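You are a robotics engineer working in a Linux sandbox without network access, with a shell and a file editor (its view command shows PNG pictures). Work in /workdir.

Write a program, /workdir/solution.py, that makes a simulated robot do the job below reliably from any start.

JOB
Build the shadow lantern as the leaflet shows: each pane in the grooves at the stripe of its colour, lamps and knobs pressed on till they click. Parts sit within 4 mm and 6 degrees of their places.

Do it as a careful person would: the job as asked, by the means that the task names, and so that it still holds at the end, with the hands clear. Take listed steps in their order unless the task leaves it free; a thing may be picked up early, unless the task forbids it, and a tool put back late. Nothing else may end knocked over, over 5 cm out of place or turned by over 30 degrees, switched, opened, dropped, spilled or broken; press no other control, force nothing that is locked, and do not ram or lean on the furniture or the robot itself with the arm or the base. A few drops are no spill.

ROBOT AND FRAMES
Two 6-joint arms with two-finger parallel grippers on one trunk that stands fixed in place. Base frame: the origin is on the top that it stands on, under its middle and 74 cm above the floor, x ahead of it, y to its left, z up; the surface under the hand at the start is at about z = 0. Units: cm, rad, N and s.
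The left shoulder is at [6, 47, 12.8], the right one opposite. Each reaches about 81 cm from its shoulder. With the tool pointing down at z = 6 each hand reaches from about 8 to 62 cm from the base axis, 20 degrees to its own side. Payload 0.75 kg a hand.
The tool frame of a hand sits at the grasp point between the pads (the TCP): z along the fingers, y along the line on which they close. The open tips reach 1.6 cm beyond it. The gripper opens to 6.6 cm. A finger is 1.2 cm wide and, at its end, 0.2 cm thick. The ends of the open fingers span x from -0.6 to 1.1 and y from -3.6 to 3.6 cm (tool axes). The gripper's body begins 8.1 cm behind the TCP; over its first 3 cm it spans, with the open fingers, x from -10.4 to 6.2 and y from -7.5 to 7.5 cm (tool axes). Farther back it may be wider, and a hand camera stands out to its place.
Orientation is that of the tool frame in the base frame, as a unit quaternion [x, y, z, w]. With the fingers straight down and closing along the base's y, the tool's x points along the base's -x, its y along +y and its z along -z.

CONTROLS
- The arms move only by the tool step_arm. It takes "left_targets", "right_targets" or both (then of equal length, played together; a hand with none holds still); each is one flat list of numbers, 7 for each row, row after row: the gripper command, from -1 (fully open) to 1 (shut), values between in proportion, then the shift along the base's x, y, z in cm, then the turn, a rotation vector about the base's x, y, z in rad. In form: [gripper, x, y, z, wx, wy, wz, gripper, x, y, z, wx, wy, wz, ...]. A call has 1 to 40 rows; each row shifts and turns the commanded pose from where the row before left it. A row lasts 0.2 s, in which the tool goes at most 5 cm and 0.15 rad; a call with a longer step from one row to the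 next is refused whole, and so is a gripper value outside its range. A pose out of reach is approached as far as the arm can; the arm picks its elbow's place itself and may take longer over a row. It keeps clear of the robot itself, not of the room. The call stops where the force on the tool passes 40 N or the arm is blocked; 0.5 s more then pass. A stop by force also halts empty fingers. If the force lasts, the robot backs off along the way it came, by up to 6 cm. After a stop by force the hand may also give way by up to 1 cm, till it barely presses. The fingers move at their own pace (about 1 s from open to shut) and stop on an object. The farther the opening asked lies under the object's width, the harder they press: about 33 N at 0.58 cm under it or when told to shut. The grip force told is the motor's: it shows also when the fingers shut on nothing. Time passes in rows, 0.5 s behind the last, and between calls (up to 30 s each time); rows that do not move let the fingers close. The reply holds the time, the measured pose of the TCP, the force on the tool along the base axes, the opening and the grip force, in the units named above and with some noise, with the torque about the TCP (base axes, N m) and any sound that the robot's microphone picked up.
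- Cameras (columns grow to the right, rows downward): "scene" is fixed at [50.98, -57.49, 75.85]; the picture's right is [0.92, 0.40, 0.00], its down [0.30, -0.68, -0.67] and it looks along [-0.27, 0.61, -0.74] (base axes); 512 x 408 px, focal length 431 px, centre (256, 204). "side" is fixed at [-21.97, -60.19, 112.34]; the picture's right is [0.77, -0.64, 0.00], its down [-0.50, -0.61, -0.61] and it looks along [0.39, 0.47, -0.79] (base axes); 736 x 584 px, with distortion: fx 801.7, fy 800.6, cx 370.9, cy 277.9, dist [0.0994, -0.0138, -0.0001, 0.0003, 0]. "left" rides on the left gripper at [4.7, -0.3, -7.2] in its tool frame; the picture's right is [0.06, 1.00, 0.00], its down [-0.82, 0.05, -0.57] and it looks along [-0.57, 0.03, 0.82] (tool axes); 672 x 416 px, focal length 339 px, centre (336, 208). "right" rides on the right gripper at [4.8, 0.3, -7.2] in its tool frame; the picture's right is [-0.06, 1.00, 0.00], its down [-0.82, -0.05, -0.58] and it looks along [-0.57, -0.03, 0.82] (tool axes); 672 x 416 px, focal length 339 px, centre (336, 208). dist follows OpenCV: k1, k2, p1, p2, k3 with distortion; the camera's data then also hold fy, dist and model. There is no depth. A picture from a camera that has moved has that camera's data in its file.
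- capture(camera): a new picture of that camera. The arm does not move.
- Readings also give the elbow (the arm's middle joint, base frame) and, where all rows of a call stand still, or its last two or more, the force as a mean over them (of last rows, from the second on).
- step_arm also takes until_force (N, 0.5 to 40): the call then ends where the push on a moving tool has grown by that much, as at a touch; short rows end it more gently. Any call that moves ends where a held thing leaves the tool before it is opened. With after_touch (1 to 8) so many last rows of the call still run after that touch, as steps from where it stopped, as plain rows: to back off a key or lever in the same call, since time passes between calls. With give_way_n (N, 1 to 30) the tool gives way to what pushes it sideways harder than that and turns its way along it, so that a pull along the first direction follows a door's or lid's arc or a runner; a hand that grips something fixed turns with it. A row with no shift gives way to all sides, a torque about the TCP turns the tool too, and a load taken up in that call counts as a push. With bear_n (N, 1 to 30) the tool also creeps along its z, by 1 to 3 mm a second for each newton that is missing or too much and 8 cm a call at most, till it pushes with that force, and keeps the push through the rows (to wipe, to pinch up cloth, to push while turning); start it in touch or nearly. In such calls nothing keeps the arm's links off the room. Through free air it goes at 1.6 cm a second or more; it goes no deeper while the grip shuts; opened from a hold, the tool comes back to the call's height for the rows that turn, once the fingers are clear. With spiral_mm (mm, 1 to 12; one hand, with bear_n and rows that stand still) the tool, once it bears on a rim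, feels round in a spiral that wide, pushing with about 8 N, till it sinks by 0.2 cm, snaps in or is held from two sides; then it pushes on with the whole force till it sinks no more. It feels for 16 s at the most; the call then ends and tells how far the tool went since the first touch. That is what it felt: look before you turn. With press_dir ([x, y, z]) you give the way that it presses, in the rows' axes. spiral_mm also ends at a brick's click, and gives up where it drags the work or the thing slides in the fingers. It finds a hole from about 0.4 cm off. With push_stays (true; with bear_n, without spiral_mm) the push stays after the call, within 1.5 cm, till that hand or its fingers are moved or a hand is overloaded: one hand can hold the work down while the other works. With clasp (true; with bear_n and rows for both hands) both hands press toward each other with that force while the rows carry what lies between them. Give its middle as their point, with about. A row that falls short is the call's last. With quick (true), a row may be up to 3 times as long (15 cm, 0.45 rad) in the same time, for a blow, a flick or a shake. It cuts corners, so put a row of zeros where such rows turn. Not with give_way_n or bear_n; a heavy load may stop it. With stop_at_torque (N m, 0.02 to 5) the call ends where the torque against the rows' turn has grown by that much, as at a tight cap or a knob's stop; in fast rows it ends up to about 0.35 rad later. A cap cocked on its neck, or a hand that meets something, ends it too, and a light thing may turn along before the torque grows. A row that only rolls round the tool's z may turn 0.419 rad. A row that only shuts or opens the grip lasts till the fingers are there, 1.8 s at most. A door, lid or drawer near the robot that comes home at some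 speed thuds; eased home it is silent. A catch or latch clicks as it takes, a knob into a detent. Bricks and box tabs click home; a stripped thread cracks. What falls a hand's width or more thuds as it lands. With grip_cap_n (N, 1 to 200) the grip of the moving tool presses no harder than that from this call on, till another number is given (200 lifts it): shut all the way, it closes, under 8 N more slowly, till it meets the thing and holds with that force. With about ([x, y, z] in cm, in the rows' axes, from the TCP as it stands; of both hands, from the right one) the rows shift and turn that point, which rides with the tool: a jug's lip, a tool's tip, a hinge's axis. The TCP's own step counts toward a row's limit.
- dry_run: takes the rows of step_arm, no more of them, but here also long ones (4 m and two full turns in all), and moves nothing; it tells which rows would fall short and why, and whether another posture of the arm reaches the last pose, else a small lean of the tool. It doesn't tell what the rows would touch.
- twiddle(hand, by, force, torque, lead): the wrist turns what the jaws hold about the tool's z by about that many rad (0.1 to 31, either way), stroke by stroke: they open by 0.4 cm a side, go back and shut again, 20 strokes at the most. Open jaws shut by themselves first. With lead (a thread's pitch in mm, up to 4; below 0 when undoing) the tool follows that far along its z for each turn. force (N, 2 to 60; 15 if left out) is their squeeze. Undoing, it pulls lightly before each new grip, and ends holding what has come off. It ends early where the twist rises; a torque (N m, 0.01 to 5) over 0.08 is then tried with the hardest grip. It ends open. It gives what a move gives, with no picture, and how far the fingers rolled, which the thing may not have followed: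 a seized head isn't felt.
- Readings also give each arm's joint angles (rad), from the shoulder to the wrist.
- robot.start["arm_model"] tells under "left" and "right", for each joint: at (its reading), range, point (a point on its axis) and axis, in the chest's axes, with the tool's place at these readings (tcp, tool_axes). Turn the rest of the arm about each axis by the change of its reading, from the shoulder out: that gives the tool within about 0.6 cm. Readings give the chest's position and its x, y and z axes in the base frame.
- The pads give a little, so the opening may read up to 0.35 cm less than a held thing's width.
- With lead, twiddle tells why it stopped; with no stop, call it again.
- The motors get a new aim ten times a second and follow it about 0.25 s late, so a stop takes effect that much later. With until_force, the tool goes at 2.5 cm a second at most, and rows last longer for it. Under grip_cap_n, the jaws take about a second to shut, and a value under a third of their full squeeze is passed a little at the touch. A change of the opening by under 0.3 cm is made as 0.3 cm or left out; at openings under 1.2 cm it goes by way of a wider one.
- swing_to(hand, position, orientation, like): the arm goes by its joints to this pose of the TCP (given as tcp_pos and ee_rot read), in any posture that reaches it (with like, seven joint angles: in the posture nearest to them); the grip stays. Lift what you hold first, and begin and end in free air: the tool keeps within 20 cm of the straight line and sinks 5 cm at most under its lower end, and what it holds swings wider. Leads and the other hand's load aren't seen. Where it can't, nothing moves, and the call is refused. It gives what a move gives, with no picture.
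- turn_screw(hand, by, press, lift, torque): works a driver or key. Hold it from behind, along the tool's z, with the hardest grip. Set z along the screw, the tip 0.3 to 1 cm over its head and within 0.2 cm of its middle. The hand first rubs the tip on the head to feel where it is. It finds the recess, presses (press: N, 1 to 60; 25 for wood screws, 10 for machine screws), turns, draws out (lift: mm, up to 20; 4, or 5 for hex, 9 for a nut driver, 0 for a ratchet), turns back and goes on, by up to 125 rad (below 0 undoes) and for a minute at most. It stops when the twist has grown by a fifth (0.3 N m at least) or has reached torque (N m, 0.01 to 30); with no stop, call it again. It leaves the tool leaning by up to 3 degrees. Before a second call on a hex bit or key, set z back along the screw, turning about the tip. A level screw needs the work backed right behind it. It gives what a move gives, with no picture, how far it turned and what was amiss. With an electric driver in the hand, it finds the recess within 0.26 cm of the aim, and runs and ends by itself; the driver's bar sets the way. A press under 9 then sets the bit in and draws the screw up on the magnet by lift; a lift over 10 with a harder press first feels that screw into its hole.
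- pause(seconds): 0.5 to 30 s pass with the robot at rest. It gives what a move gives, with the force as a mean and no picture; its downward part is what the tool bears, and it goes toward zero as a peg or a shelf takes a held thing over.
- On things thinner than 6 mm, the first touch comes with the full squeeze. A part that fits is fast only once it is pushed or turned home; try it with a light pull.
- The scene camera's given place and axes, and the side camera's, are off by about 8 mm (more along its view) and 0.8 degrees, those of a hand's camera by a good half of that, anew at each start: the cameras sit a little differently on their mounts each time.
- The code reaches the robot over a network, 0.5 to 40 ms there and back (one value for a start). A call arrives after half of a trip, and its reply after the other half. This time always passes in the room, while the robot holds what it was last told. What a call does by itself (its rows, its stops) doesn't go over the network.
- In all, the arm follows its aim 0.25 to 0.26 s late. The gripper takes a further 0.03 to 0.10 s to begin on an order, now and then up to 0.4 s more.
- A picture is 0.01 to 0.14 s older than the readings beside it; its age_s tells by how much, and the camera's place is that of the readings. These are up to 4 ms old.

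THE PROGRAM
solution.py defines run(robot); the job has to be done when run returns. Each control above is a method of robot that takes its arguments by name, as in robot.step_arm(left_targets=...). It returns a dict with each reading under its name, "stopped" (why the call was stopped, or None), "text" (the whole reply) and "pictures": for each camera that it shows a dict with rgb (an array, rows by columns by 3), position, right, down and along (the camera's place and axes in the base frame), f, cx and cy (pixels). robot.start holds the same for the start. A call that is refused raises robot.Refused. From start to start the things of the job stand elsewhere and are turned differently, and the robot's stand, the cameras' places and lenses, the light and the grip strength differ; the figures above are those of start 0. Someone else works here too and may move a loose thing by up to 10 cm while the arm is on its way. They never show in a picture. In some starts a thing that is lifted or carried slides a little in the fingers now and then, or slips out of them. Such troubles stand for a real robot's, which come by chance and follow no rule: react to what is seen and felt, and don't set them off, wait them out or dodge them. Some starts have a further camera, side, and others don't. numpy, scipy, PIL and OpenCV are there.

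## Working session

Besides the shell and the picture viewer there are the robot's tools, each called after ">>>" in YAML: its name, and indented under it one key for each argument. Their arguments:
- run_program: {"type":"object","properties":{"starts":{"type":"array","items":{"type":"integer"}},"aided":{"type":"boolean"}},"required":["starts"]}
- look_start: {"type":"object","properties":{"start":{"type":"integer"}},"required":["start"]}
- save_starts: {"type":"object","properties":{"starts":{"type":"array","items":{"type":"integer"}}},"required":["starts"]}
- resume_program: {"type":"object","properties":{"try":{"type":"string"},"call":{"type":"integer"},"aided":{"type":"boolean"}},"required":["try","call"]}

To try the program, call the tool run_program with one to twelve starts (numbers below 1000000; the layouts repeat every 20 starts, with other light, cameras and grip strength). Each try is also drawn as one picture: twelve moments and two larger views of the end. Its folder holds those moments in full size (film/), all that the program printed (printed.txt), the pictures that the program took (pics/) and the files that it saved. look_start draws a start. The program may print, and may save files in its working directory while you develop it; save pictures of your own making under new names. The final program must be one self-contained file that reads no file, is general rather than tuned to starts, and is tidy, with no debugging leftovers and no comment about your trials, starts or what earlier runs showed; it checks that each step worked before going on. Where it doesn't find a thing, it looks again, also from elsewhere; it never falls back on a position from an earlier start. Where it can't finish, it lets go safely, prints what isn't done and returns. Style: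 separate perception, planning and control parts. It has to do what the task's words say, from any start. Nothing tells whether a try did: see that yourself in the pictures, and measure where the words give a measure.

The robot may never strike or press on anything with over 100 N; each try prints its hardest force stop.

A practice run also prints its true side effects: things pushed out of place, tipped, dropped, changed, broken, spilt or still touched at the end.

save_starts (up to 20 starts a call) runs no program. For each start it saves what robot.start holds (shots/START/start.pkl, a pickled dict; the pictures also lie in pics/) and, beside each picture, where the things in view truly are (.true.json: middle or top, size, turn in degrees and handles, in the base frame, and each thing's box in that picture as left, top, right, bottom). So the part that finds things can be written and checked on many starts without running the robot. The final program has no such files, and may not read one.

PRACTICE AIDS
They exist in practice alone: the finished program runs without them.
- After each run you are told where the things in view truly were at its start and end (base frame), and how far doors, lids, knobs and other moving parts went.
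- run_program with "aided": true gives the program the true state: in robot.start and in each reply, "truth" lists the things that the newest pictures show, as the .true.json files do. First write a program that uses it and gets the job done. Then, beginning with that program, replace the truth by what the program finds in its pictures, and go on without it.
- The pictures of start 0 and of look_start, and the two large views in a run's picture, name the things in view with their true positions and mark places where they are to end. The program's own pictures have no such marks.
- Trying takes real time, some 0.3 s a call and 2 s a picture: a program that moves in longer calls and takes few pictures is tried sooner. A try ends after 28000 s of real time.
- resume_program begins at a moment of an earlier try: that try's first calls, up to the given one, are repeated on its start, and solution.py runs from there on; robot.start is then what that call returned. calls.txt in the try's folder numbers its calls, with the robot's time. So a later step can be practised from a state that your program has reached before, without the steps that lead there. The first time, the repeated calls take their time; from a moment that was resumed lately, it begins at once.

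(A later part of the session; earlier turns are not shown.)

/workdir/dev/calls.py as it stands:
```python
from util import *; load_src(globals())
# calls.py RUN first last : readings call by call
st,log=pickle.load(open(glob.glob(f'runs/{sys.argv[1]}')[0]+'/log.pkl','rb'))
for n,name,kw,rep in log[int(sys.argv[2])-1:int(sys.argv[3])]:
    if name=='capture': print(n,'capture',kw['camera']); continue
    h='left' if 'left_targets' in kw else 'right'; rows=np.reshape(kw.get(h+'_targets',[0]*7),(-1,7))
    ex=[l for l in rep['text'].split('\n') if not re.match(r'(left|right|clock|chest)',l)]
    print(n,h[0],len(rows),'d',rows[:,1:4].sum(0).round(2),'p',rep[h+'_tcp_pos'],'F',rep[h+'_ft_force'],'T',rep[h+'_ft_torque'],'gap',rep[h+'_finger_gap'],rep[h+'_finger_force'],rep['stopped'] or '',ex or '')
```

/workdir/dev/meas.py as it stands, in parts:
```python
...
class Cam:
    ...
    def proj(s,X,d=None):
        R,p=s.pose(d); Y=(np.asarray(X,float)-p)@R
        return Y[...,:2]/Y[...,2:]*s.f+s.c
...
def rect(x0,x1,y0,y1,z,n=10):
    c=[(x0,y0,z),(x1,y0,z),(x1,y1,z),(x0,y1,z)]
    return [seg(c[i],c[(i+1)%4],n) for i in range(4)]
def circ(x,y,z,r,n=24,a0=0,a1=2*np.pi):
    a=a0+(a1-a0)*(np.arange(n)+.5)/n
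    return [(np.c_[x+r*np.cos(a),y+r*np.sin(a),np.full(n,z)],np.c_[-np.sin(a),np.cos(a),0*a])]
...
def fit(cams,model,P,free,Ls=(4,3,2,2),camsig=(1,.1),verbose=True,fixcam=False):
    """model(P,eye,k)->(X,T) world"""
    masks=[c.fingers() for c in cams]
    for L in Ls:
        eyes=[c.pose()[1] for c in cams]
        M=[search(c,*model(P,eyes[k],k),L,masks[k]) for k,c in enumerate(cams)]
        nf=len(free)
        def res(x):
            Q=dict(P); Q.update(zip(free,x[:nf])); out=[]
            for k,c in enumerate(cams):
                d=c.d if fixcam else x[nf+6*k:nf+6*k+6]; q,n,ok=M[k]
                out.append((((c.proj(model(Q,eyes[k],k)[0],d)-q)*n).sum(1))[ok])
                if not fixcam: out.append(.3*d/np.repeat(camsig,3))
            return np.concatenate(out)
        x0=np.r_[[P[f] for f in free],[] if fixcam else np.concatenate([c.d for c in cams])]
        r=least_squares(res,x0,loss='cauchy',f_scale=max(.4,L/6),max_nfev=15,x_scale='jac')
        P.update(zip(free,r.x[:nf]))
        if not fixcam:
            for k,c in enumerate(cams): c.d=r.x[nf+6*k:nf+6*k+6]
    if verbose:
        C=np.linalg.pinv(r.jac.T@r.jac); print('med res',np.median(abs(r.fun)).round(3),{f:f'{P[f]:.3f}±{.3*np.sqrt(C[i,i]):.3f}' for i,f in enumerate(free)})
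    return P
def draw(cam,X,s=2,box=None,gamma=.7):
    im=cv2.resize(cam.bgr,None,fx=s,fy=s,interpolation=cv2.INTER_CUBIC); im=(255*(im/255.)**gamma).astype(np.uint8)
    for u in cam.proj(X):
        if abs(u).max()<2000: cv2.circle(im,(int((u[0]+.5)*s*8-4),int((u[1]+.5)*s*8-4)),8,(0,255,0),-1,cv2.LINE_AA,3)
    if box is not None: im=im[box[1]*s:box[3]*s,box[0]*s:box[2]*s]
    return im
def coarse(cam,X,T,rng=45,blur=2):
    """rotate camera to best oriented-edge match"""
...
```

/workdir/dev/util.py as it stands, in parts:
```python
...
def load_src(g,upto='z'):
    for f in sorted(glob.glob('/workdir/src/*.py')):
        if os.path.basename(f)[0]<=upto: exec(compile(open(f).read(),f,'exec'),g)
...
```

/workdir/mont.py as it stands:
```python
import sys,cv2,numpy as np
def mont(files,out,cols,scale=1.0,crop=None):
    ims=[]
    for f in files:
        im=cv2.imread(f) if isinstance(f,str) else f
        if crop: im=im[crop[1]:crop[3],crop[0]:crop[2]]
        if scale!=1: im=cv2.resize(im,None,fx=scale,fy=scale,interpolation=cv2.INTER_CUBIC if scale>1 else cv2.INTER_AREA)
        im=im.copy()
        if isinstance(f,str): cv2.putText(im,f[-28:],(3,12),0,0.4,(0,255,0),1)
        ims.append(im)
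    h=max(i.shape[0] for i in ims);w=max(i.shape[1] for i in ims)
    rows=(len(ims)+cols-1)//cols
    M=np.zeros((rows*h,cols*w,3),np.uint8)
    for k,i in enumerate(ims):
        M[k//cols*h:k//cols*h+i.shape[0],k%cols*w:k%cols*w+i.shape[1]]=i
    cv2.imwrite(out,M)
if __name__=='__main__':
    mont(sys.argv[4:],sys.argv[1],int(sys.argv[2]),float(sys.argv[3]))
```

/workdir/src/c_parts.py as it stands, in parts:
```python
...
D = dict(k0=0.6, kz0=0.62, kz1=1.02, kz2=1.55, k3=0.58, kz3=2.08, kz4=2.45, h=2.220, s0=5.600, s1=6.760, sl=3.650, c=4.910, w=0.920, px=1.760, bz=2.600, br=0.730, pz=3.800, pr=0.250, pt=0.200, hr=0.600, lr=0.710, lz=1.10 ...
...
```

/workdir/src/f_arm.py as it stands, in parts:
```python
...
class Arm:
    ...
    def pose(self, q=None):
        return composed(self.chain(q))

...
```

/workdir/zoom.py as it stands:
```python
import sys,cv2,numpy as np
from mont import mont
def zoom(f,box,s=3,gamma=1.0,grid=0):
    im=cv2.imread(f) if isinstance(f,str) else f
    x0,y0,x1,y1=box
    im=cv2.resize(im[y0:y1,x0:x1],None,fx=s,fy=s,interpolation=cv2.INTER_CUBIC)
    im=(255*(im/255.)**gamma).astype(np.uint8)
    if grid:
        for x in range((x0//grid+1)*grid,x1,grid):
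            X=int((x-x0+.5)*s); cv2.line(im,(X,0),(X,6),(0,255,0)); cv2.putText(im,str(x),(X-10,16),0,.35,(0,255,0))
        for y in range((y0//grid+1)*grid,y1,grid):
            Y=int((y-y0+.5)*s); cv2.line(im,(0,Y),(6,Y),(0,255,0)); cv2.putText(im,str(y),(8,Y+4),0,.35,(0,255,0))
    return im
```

```bash
cd /workdir; cat > dev/m3.py <<'E'
from util import *; from meas import *
G={}; load_src(G); D=G['D']
P='runs/013_start0/pics/'
cams=[Cam(P+f+'.png') for f in ('155_left','172_left','061_left')]
R=rz(171); O=np.array([31.1,-4.4,0])
def model(Q,eye,k):
    e=(eye-O)@R; h=D['h']; L=[]
    for s in (1,-1):
        L+=rect(s*D['s0'],s*D['s1'],-D['sl'],D['sl'],h)+rect(-D['sl'],D['sl'],s*D['s0'],s*D['s1'],h)
        for t in (1,-1): L+=rect(s*D['c']-D['w'],s*D['c']+D['w'],t*D['c']-D['w'],t*D['c']+D['w'],h,5)
    L+=circ(0,0,h,Q['hr'],12)
    if Q.get('all'):
        x=Q['px']
        for x in (x,-x)[:2 if k==2 else 1]:
            L+=arc(x,0,h,Q['br'],e,True)+sil(x,0,Q['bz']+.1,3.65,Q['pr'],e)+arc(x,0,Q['bz'],Q['br2'],e,False)+arc(x,0,Q['pz'],Q['pt'],e,False,4)
        if k<2:
            x,y,z=-Q['px']+Q['dx'],Q['dy'],Q['z']
            L+=arc(x,y,z,Q['lr'],e,True)+sil(x,y,z+.1,z+1.1,Q['lr'],e)+arc(x,y,z+Q['lz'],Q['lr'],e,True)+sil(x,y,z+1.4,z+2.3,Q['lb'],e)+arc(x,y,z+Q['lt'],.42,e,False,6,.8)
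    X,T=cat(L); return X@R.T+O,T@R.T
Q=dict(hr=.6,px=1.76,br=.75,br2=.68,bz=2.6,pr=.3,pz=3.8,pt=.22,dx=0,dy=0,z=2.85,lr=.7,lz=1.25,lb=.67,lt=2.8)
for c in cams: coarse(c,*model(Q,c.pose()[1],0),rng=60)
fit(cams,model,Q,['hr'],(6,4,3,2))
Q['all']=1
fit(cams,model,Q,[k for k in Q if k!='all'],(2,1.5,1.5,1.5))
ims=[]
for k,c in enumerate(cams):
    u=c.proj(O+[0,0,3.5]).astype(int); ims.append(draw(c,model(Q,c.pose()[1],k)[0],5,(u[0]-50,u[1]-45,u[0]+50,u[1]+65)))
mont(ims,'v/a.png',3)
E
python3 dev/m3.py
```

```text
med res 0.281 {'hr': '0.610±0.010'}
med res 0.292 {'hr': '0.610±0.010', 'px': '1.760±0.005', 'br': '0.750±0.000', 'br2': '0.680±0.012', 'bz': '2.600±0.010', 'pr': '0.300±0.005', 'pz': '3.800±0.555', 'pt': '0.220±0.721', 'dx': '0.000±0.018', 'dy': '0.000±0.016', 'z': '2.850±0.015', 'lr': '0.700±0.005', 'lz': '1.250±0.014', 'lb': '0.670±0.009', 'lt': '2.800±0.021'}/workdir/dev/meas.py:41: RuntimeWarning: invalid value encountered in arccos
  v=np.array([eye[0]-x,eye[1]-y]); D=np.linalg.norm(v); a=np.arctan2(v[1],v[0]); b=np.arccos(min(r/D,.999))
```

View /workdir/v/a.png

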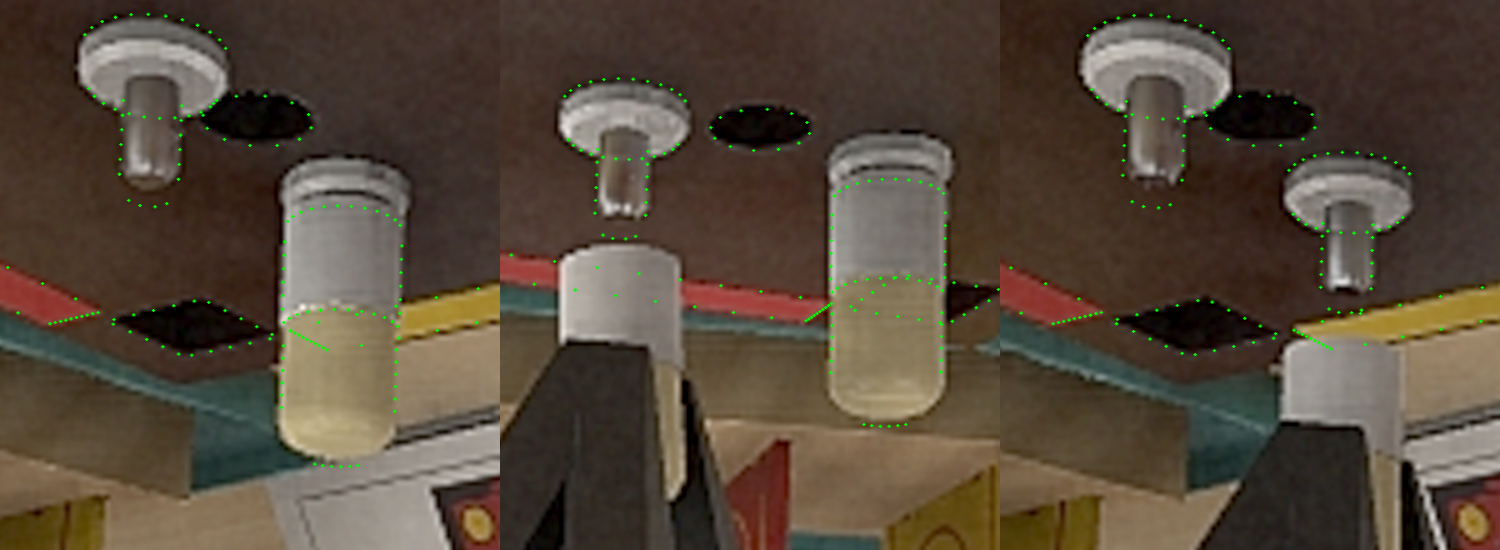

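```bash
cd /workdir; sed -i "s/+arc(x,0,Q\['pz'\],Q\['pt'\],e,False,4)//; s/pz=3.8,pt=.22,//; s/Q\['bz'\]+.1,3.65/2.75,3.55/" dev/m3.py; python3 dev/m3.py; cat > /tmp/z1.py <<'E'
import sys; sys.path[:0]=['/workdir/dev','/workdir']
from util import *
mont(sorted(glob.glob('runs/019_start0/pics/*.png'))[1:7],'v/b.png',2)
E
python3 /tmp/z1.py
```

```text
med res 0.281 {'hr': '0.610±0.010'}
med res 0.287 {'hr': '0.610±0.010', 'px': '1.760±0.005', 'br': '0.750±nan', 'br2': '0.680±0.012', 'bz': '2.600±0.010', 'pr': '0.300±0.005', 'dx': '0.000±0.018', 'dy': '0.000±0.016', 'z': '2.850±0.015', 'lr': '0.700±0.005', 'lz': '1.250±0.014', 'lb': '0.670±0.009', 'lt': '2.800±0.021'}/workdir/dev/meas.py:41: RuntimeWarning: invalid value encountered in arccos
  v=np.array([eye[0]-x,eye[1]-y]); D=np.linalg.norm(v); a=np.arctan2(v[1],v[0]); b=np.arccos(min(r/D,.999))
/workdir/dev/meas.py:77: RuntimeWarning: invalid value encountered in sqrt
  C=np.linalg.pinv(r.jac.T@r.jac); print('med res',np.median(abs(r.fun)).round(3),{f:f'{P[f]:.3f}±{.3*np.sqrt(C[i,i]):.3f}' for i,f in enumerate(free)})
```

View /workdir/v/b.png

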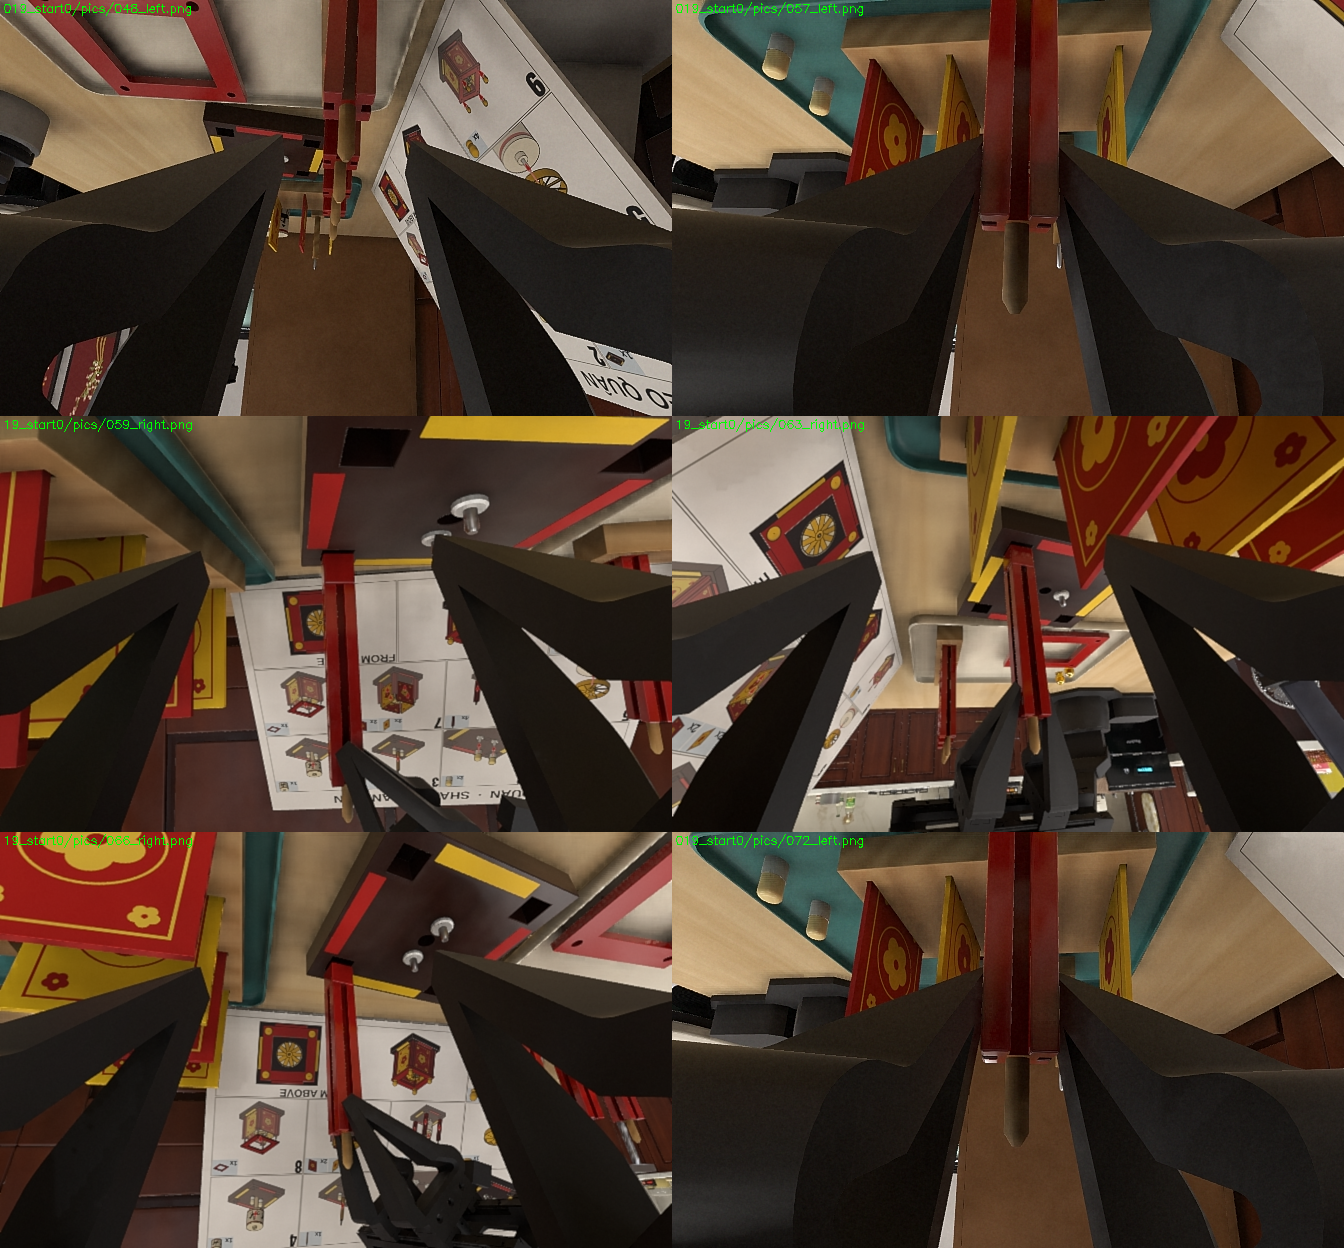

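```bash
cd /workdir; sed -i "s/max_nfev=15,x_scale='jac'/max_nfev=25,x_scale=0.02/" dev/meas.py; python3 dev/m3.py
```

```text
med res 0.281 {'hr': '0.610±0.010'}
med res 0.259 {'hr': '0.612±0.010', 'px': '1.750±0.005', 'br': '0.666±0.006', 'br2': '0.694±0.012', 'bz': '2.579±0.010', 'pr': '0.290±0.005', 'dx': '-0.004±0.014', 'dy': '0.008±0.014', 'z': '2.725±0.012', 'lr': '0.710±0.004', 'lz': '1.363±0.012', 'lb': '0.686±0.006', 'lt': '2.828±0.011'}
```

```bash
cd /workdir; sed -n '1,3p;28,52p' runs/019_start0/calls.txt; ls runs/019_start0; python3 dev/calls.py 019_start0 16 30 | cut -c1-170
```

```text
1 4.5 s step_arm
2 8.6 s step_arm
3 8.6 s capture
28 96.8 s capture
29 102.5 s step_arm
30 102.5 s capture
31 105.9 s step_arm
32 107.7 s step_arm
33 112.8 s step_arm
34 112.8 s capture
35 115.0 s step_arm
36 116.8 s step_arm
37 117.9 s step_arm
38 119.9 s step_arm
39 126.2 s step_arm
40 127.3 s step_arm
41 127.3 s capture
42 133.8 s step_arm
43 133.8 s capture
44 142.8 s step_arm
45 144.4 s step_arm
46 144.4 s capture
47 152.4 s step_arm
48 152.4 s capture
49 153.8 s step_arm
50 154.9 s step_arm
51 160.2 s step_arm
52 162.3 s step_arm
calls.txt
film
film.png
log.pkl
out.txt
pics
printed.txt
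s18.pkl
solution.py
16 capture right
17 r 35 d [-18.88   8.47  -0.39] p [21.26, -15.14, 14.94] F [-0.3, -0.3, -2.1] T [0.12, 0.03, -0.01] gap 6.6 0.1  
18 capture right
19 l 4 d [-0.02  0.16 -0.2 ] p [34.98, -9.72, 14.05] F [3.4, -4.0, 1.0] T [-0.01, 0.0, -0.03] gap 1.7 33.0  
20 l 3 d [ 0.01 -0.01  0.13] p [35.02, -9.73, 14.23] F [3.7, -2.9, -0.8] T [0.09, 0.07, -0.06] gap 1.7 33.0  
21 l 2 d [0. 0. 0.] p [34.97, -10.05, 12.31] F [-0.9, 1.1, -0.9] T [-0.08, -0.05, 0.07] gap 1.7 33.1 stopped in row 2 (left hand): it sank and bears again, or is held fro
22 l 8 d [-0.03  0.04  2.66] p [34.94, -10.06, 14.22] F [0.8, -0.2, -0.7] T [-0.07, -0.11, 0.04] gap 1.7 33.3  
23 capture left
24 capture right
25 l 6 d [0.17 0.35 0.01] p [35.16, -9.75, 14.07] F [4.5, -6.1, 0.3] T [0.08, 0.03, -0.05] gap 1.7 33.3  
26 l 3 d [-0.    0.03  0.12] p [35.09, -9.77, 14.12] F [3.6, -5.2, -0.9] T [0.06, -0.01, -0.03] gap 1.7 33.2  
27 l 2 d [0. 0. 0.] p [34.95, -9.68, 12.26] F [1.1, -1.2, 0.8] T [0.15, 0.04, -0.08] gap 1.7 32.5 stopped in row 2 (left hand): it sank and bears again, or is held from t
28 l 8 d [-0.05  0.07  2.66] p [34.99, -9.65, 14.08] F [0.3, -0.6, -1.1] T [-0.07, -0.04, 0.09] gap 1.7 32.6  
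29 capture left
30 capture right
```

```bash
cd /workdir && wc -l src/*.py dev/*.py && cat src/a_geometry.py src/b_shapes.py src/c_parts.py
```

```text
   151 src/a_geometry.py
   125 src/b_shapes.py
   126 src/c_parts.py
   339 src/d_fitting.py
    91 src/e_kit.py
   128 src/f_arm.py
   141 src/g_scene.py
   214 src/h_planning.py
   114 src/i_drive.py
    90 src/j_survey.py
    91 src/k_builder.py
    16 dev/a1.py
    21 dev/a2.py
    13 dev/a4.py
    25 dev/a5.py
    11 dev/a6.py
     4 dev/build.py
    27 dev/c1.py
    13 dev/c2.py
     9 dev/c3.py
    53 dev/c4.py
    23 dev/c5.py
     8 dev/c6.py
     8 dev/calls.py
    30 dev/e1.py
    46 dev/e2.py
    25 dev/e3.py
    29 dev/e4.py
    11 dev/hand.py
    45 dev/harness.py
    18 dev/k1.py
    15 dev/k2.py
    23 dev/k3.py
    12 dev/k4.py
    11 dev/k5.py
    27 dev/kin.py
    24 dev/m1.py
    14 dev/m2.py
    28 dev/m3.py
    26 dev/m_base.py
    60 dev/m_finger.py
   101 dev/meas.py
    14 dev/t1.py
     8 dev/t2.py
    32 dev/t3.py
    17 dev/t4.py
     7 dev/t5.py
     6 dev/t6.py
    68 dev/util.py
    22 dev/x_exp.py
    15 dev/x_hand.py
    24 dev/x_id.py
    23 dev/x_id2.py
    26 dev/x_show.py
    10 dev/x_survey.py
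    49 dev/xlib.py
  2707 total
import copy
import heapq
import itertools
from dataclasses import dataclass, replace
from functools import lru_cache

import cv2
import numpy as np
from scipy.optimize import least_squares
from scipy.spatial import ConvexHull
from scipy.spatial.transform import Rotation

# ======================================================================================
# Geometry: rigid transforms are 4 x 4 matrices; lengths are in cm, angles in rad
# ======================================================================================

DEG = np.pi / 180
UP = np.array([0.0, 0.0, 1.0])


def rot(vector):
    return cv2.Rodrigues(np.asarray(vector, float))[0]


def rot_z(angle):
    c, s = np.cos(angle), np.sin(angle)
    return np.array([[c, -s, 0], [s, c, 0], [0, 0, 1]])


def rot_y(angle):
    c, s = np.cos(angle), np.sin(angle)
    return np.array([[c, 0, s], [0, 1, 0], [-s, 0, c]])


def rotvec(R):
    return Rotation.from_matrix(R).as_rotvec()


def rigid(R=None, p=(0, 0, 0)):
    T = np.eye(4)
    T[:3, :3] = np.eye(3) if R is None else R
    T[:3, 3] = p
    return T


def upright(x=0.0, y=0.0, z=0.0, yaw=0.0):
    return rigid(rot_z(yaw), (x, y, z))


def inverse(T):
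    return rigid(T[:3, :3].T, -T[:3, :3].T @ T[:3, 3])


def apply(T, points):
    return np.asarray(points, float) @ T[:3, :3].T + T[:3, 3]


def nudged(T, twist):
    """T shifted and turned in its own axes."""
    return T @ rigid(rot(twist[3:]), twist[:3])


def twist_between(A, B):
    """The twist that takes A to B, in A's axes."""
    D = inverse(A) @ B
    return np.r_[D[:3, 3], rotvec(D[:3, :3])]


def shifted(T, shift):
    """T shifted in its parent's axes."""
    return rigid(None, shift) @ T


def yaw_of(T):
    return np.arctan2(T[1, 0] - T[0, 1], T[0, 0] + T[1, 1])


def lean_of(T):
    return np.arccos(np.clip(T[2, 2], -1, 1))


def wrapped(angle, period=2 * np.pi):
    return (angle + period / 2) % period - period / 2


def unit(v):
    v = np.asarray(v, float)
    return v / (np.linalg.norm(v, axis=-1, keepdims=True) + 1e-12)


def heading(azimuth):
    return np.array([np.cos(azimuth), np.sin(azimuth), 0.0])


def adjoint(T):
    """Turns a twist in T's own axes into the same motion in its parent's."""
    R, (x, y, z) = T[:3, :3], T[:3, 3]
    return np.block([[R, np.array([[0, -z, y], [z, 0, -x], [-y, x, 0]]) @ R], [np.zeros((3, 3)), R]])


class Solid:
    """The convex hull of up to 24 points."""

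    def __init__(self, points):
        hull = ConvexHull(np.array(points, float))
        self.corners = hull.points[hull.vertices]
        self.planes = hull.equations[np.unique(hull.equations.round(5), axis=0, return_index=True)[1]]
        on = np.abs(self.corners @ self.planes[:, :3].T + self.planes[:, 3]) < 1e-4
        ends = np.argwhere(np.triu(on.astype(int) @ on.T >= 2, 1))
        edges = self.corners[ends[:, 0]] - self.corners[ends[:, 1]]
        self.edges = self._distinct(edges[np.argsort(-np.linalg.norm(edges, axis=1))], 5)
        self.normals = self._distinct(self.planes[:, :3], 9)

    @staticmethod
    def _distinct(ways, count):
        ways = unit(ways)
        return np.resize(ways[~np.triu(np.abs(ways @ ways.T) > 0.999, 1).any(0)], (count, 3))


class Hull:
    """Several solids, stacked for distance queries."""

    def __init__(self, corners, normals, edges):
        self.corners, self.normals, self.edges = corners, normals, edges
        self.low, self.high = corners.min(1), corners.max(1)

    @classmethod
    def of(cls, solids):
        return cls(np.array([np.resize(s.corners, (24, 3)) for s in solids]),
                   np.array([s.normals for s in solids]), np.array([s.edges for s in solids]))

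    @classmethod
    def joined(cls, hulls):
        return cls(*(np.concatenate([getattr(h, name) for h in hulls]) for name in ("corners", "normals", "edges")))

    def at(self, T):
        return Hull(apply(T, self.corners), self.normals @ T[:3, :3].T, self.edges @ T[:3, :3].T)

    def distance(self, other, limit):
        """The gap to another hull by separating axes; gaps over the limit read as the limit."""
        apart = np.maximum(self.low[:, None] - other.high, other.low - self.high[:, None])
        i, j = np.nonzero(apart.max(2) < limit)
        if not len(i):
            return limit
        skew = np.cross(self.edges[i][:, :, None], other.edges[j][:, None]).reshape(len(i), -1, 3)
        axes = np.concatenate([self.normals[i], other.normals[j], unit(skew + 1e-9)], 1).transpose(0, 2, 1)
        a, b = self.corners[i] @ axes, other.corners[j] @ axes
        gaps = np.maximum(a.min(1) - b.max(1), b.min(1) - a.max(1)).max(1)
        return min(limit, np.maximum(gaps, np.linalg.norm(apart[i, j].clip(0), axis=1) - 9 * (gaps < 0)).min())




# ======================================================================================
# Perception 1: shapes, as sampled edges and convex solids
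# ======================================================================================

# How the inner side of an edge differs from the outer one, as weights on log R, G, B.
ANY, BRIGHT, DARK, RED, YELLOW, WARM = range(6)
CONTRASTS = np.array([[0, 0, 0], [1.4, 0.9, 0], [-1.4, -0.9, 0], [3, -3, 0], [1, 2, -3], [3, 0, -3]], np.float32)
EDGE_STEP = 0.2


class Shape:
    """Edges that show in pictures, and convex solids that hide what lies behind them."""

    def __init__(self, glossy=False):
        self.glossy = glossy
        self.rows, self.cones, self.solids = [], [], []

    def _edge(self, at, along, inward, face_a, face_b, kind, length):
        columns = [np.broadcast_to(np.asarray(c, float), np.shape(at)) for c in (at, along, inward, face_a, face_b)]
        self.rows.append(np.c_[np.hstack(columns), np.full(len(at), kind), np.full(len(at), length / len(at))])

    def line(self, a, b, face_a, face_b, kind, inward=None, step=EDGE_STEP):
        """An edge between two faces, seen where it is an outline; with one face, a marking."""
        a, b = np.array(a, float), np.array(b, float)
        length = np.linalg.norm(b - a)
        count = max(2, round(length / step))
        trim = min(0.1 / length, 0.2)
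        at = a + np.linspace(trim, 1 - trim, count)[:, None] * (b - a)
        inward = -np.add(face_a, face_b) if inward is None else inward
        self._edge(at, unit(b - a), inward, face_a, face_b, kind, length)

    def patch(self, corners, face, kind, step=EDGE_STEP):
        corners = np.array(corners, float)
        for a, b in zip(corners, np.roll(corners, -1, 0)):
            self.line(a, b, face, face, kind, corners.mean(0) - (a + b) / 2, step)

    def flat_patch(self, x, y, z, half_x, half_y, kind):
        self.patch([(x + i * half_x, y + j * half_y, z) for i, j in ((1, 1), (-1, 1), (-1, -1), (1, -1))], UP, kind)

    def ring(self, x, y, z, radius, face_a, face_b, kind):
        """A level circle; its faces are given as (outward, upward) normals."""
        count = int(np.clip(round(radius * 6) * 6, 18, 90))
        angle = np.arange(count) * 2 * np.pi / count
        out = np.c_[np.cos(angle), np.sin(angle), 0 * angle]
        a, b = (face[0] * out + face[1] * UP for face in (face_a, face_b))
        inward = -out if np.allclose(face_a, face_b) else -(a + b)
        self._edge((x, y, z) + radius * out, np.cross(UP, out), inward, a, b, kind, 2 * np.pi * radius)

    def spot(self, x, y, z, radius, kind):
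        self.ring(x, y, z, radius, (0, 1), (0, 1), kind)

    def solid(self, points):
        self.solids.append(Solid(points))

    def box(self, low, high, kind=None, opaque=True, step=EDGE_STEP):
        ends = np.array([low, high], float)
        if opaque:
            self.solid(list(itertools.product(*ends.T)))
        if kind is None:
            return
        for axis, i, j in itertools.product(range(3), (0, 1), (0, 1)):
            u, v = (axis + 1) % 3, (axis + 2) % 3
            a = ends[0].copy()
            a[u], a[v] = ends[i, u], ends[j, v]
            b = a.copy()
            b[axis] = ends[1, axis]
            self.line(a, b, np.eye(3)[u] * (2 * i - 1), np.eye(3)[v] * (2 * j - 1), kind, step=step)

    def turned(self, profile, kind, x=0.0, y=0.0, opaque=True):
        """A convex body of revolution with flat ends; the profile lists (radius, z) upward."""
        profile = np.array(profile, float)
        slopes = np.diff(profile, axis=0)
        faces = [(0, -1), *unit(np.c_[slopes[:, 1], -slopes[:, 0]]), (0, 1)]
        if kind is not None:
            for (radius, z), below, above in zip(profile, faces, faces[1:]):
                self.ring(x, y, z, radius, below, above, kind)
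            self.cones += [(x, y, a, b, face, kind) for a, b, face in zip(profile, profile[1:], faces[1:])]
        if opaque:
            around = [1.04 * heading(k * np.pi / 4) for k in range(8)]
            self.solid([(x, y, z) + radius * way for radius, z in profile for way in around])

    def done(self):
        self.rows = np.vstack(self.rows) if self.rows else np.zeros((0, 17))
        self.corners = np.vstack([solid.corners for solid in self.solids])
        self.hull = Hull.of(self.solids)
        return self

    @classmethod
    def joined(cls, placed, red_as):
        """One shape made of others, each shifted to its place."""
        whole = cls()
        for shape, T in placed:
            rows = shape.rows.copy()
            rows[:, :3] += T[:3, 3]
            rows[rows[:, 15] == RED, 15] = red_as
            whole.rows.append(rows)
            whole.cones += [(x + T[0, 3], y + T[1, 3], a + (0, T[2, 3]), b + (0, T[2, 3]), *rest)
                            for x, y, a, b, *rest in shape.cones]
            whole.solids += [Solid(apply(T, solid.corners)) for solid in shape.solids]
        return whole.done()

    def outline(self, eye):
        """Rows of (point, tangent, inward, kind, length) and whether each faces the eye."""
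        rows = self.rows
        sight = unit(eye - rows[:, :3])
        a, b = (rows[:, 9:12] * sight).sum(1), (rows[:, 12:15] * sight).sum(1)
        marking = (rows[:, 9:12] == rows[:, 12:15]).all(1)
        grazing = 0.2 if self.glossy else 0.03
        parts = [rows[:, [0, 1, 2, 3, 4, 5, 6, 7, 8, 15, 16]]]
        shown = [np.where(marking, a > 0.12, (np.minimum(a, b) < 0) & (np.maximum(a, b) > grazing))]
        for x, y, low, high, face, kind in self.cones:
            to_eye = eye - (x, y, low[1])
            cosine = (face[0] * low[0] - face[1] * to_eye[2]) / (face[0] * np.hypot(*to_eye[:2]) + 1e-9)
            length = np.linalg.norm(high - low)
            count = max(2, round(length / EDGE_STEP))
            radius, z = (low + ((np.arange(count) + 0.5) / count)[:, None] * (high - low)).T
            for side in (1, -1):
                out = heading(np.arctan2(to_eye[1], to_eye[0]) + side * np.arccos(np.clip(cosine, -1, 1)))
                at = (x, y, 0) + np.outer(radius, out) + np.outer(z, UP)
                rest = np.r_[unit(at[-1] - at[0]), -out, kind, length / count]
                parts.append(np.c_[at, np.tile(rest, (count, 1))])
                shown.append(np.full(count, abs(cosine) < 0.95))
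        return np.vstack(parts), np.concatenate(shown)


# ======================================================================================
# Perception 2: the kit and the gripper
# ======================================================================================

D = dict(k0=0.6, kz0=0.62, kz1=1.02, kz2=1.55, k3=0.58, kz3=2.08, kz4=2.45, h=2.220, s0=5.600, s1=6.760, sl=3.650, c=4.910, w=0.920, px=1.760, bz=2.600, br=0.730, pz=3.800, pr=0.250, pt=0.200, hr=0.600, lr=0.710, lz=1.100, lb=0.690, lz2=2.450, lr3=0.450, lz3=2.750, wr=2.750, wh=1.000, wb=0.700, wo=0.270, whh=1.000, dr=2.910, dh=6.400, db=0.800, dt=7.000, do=0.280, d1=0.400, d2=5.800, sr=0.600, sz=10.600, sp=0.200, st=12.800, ow=0.877, oz=12.680, og=0.225, op=0.300, opz=14.520, ot=14.850, otr=0.100, aw=4.310, ah=10.620, at=0.145, ai=3.600, a1=0.700, a2=10.000, fw=6.060, fi=3.900, fh=0.780, fr=0.355, fc=4.900, kr=0.755, kz=0.450, kb=0.850, kc=1.200, rx=9.000, ry=5.400, rz=2.600, qx=1.610, qy=9.770, qz=2.400, bw=1.390, bh=2.450, tx0=-15.000, tx1=15.000, ty0=-12.500, ty1=12.500, tz=1.200)


def base_shape(D=D):
    shape = Shape(glossy=True)
    h = D["h"]
    shape.box((-7, -7, 0), (7, 7, h), DARK, step=0.3)
    for s in (1, -1):
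        shape.flat_patch(s * (D["s0"] + D["s1"]) / 2, 0, h, (D["s1"] - D["s0"]) / 2, D["sl"], YELLOW)
        shape.flat_patch(0, s * (D["s0"] + D["s1"]) / 2, h, D["sl"], (D["s1"] - D["s0"]) / 2, RED)
        for t in (1, -1):
            shape.flat_patch(s * D["c"], t * D["c"], h, D["w"], D["w"], DARK)
        shape.turned([(D["br"], h), (D["br"], D["bz"])], BRIGHT, s * D["px"])
        shape.turned([(D["pr"], D["bz"]), (D["pr"], D["pz"])], None, s * D["px"])
    shape.spot(0, 0, h, D["hr"], DARK)
    return shape.done()


def lamp_shape(D=D):
    shape = Shape()
    shape.turned([(D["lr"], 0), (D["lr"], D["lz"])], ANY)
    shape.turned([(D["lb"], D["lz"]), (D["lb"], D["lz2"]), (D["lr3"], D["lz3"])], BRIGHT)
    return shape.done()


def wheel_shape(D=D):
    shape = Shape()
    shape.turned([(D["wr"], 0), (D["wr"], D["wh"])], YELLOW)
    shape.spot(0, 0, D["wh"], D["wb"], ANY)
    shape.spot(0, 0, D["wh"], D["wo"], DARK)
    return shape.done()


def drum_shape(D=D):
    shape = Shape()
    shape.turned([(D["dr"], 0), (D["dr"], D["dh"])], BRIGHT)
    shape.turned([(D["db"], D["dh"]), (D["db"], D["dt"])], ANY)
    shape.spot(0, 0, D["dt"], D["do"], DARK)
    return shape.done()


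def spindle_shape(D=D):
    shape = Shape()
    shape.turned([(D["sr"] - 0.12, 0), (D["sr"], 0.12), (D["sr"], D["sz"])], ANY)
    shape.turned([(D["sp"], D["sz"]), (D["sp"], D["st"])], ANY)
    return shape.done()


def post_shape(D=D):
    shape = Shape(glossy=True)
    w = D["ow"]
    shape.box((-w, -w, 0), (w, w, D["oz"]), RED)
    for k, side in itertools.product(range(4), (1, -1)):
        out, across = heading(k * np.pi / 2), side * heading((k + 1) * np.pi / 2)
        foot = w * out + D["og"] * across
        shape.line(foot + 1.9 * UP, foot + D["oz"] * UP, out - 0.0 * across, out - 0.0 * across, BRIGHT, across, 0.4)
    shape.turned([(D["op"], D["oz"]), (D["op"], D["opz"]), (D["otr"], D["ot"])], ANY)
    return shape.done()


def pane_shape(kind, D=D):
    shape = Shape()
    shape.box((-D["at"], -D["aw"], 0), (D["at"], D["aw"], D["ah"]), kind)
    return shape.done()


def frame_shape(D=D):
    shape = Shape(glossy=True)
    w, i, h = D["fw"], D["fi"], D["fh"]
    shape.box((-w, -w, 0), (w, w, h), RED, opaque=False)
    for k in range(4):
        R = rot_z(k * np.pi / 2)
        out = R[:, 0]
        shape.solid([R @ p for p in itertools.product((i, w), (-w, w), (0, h))])
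        shape.line(R @ (i, -i, h), R @ (i, i, h), UP, -out, RED)
        shape.line(R @ (i, -i, 0), R @ (i, i, 0), -UP, -out, RED)
        shape.spot(*R @ (D["fc"], D["fc"], h), D["fr"], DARK)
    return shape.done()


def knob_shape(D=D):
    shape = Shape()
    shape.turned([(D["kr"], 0), (D["kr"], D["kz"])], YELLOW)
    shape.turned([(D["k0"], D["kz0"]), (D["kb"], D["kz1"]), (D["kb"], D["kz2"]), (D["k3"], D["kz3"]), (0.1, D["kz4"])], YELLOW, opaque=False)
    shape.turned([(0.78, 0.7), (0.78, 1.8), (0.2, 2.45)], None)
    return shape.done()


def block_shape(x, y, z):
    shape = Shape()
    shape.box((-x, -y, 0), (x, y, z), ANY, step=0.4)
    return shape.done()


def finger_shape(side):
    """A finger in the tool's frame, with its tip's inner face at y = 0."""
    shape = Shape()
    flip = np.array([1, side, 1])
    near, far = np.array([0.92, 0, 1.7]) * flip, np.array([-0.06, 0, 1.7]) * flip
    facing = unit((1, 0, -1.5))
    shape.line(near, far, facing, facing, DARK, -UP + side * np.array([0, 1, 0]), 0.1)
    shape.line(far, (-1.79, 0.476, -2.9) * flip, facing, facing, DARK, (0, side, 0))
    shape.line((0.92, 0.181, 1.7) * flip, (1.444, 1.31, -0.9) * flip, facing, facing, DARK, (0, -side, -1))
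    shape.solid(np.array([(0.92, 0, 1.7), (-0.06, 0, 1.7), (0.92, 0.18, 1.7), (-0.06, 0.18, 1.7),
                          (2.12, 0.6, -4.2), (2.12, 2.8, -4.2), (-2.28, 0.6, -4.2), (-2.28, 2.8, -4.2)]) * flip)
    shape.box(*np.sort(np.array([(-2.4, 0.2, -7.4), (2.4, 2.9, -3.9)]) * flip, 0))
    return shape.done()


def boxes_shape(*boxes):
    shape = Shape()
    for low, high in boxes:
        shape.box(low, high)
    return shape.done()


FINGERS = {side: finger_shape(side) for side in (1, -1)}
PALM = boxes_shape(((-2.2, -7.6, -10), (2.2, 7.6, -7.0)), ((-2.8, -2.9, -22.5), (3.2, 2.9, -10)),
                   ((2, -1.7, -9.8), (6.3, 1.7, -6.6)), ((-10.6, -2.6, -14.5), (-2.8, 2.6, -9.3)))
FOREARM = boxes_shape(((-2.8, -3.2, -33), (2.8, 3.2, 2)))
```

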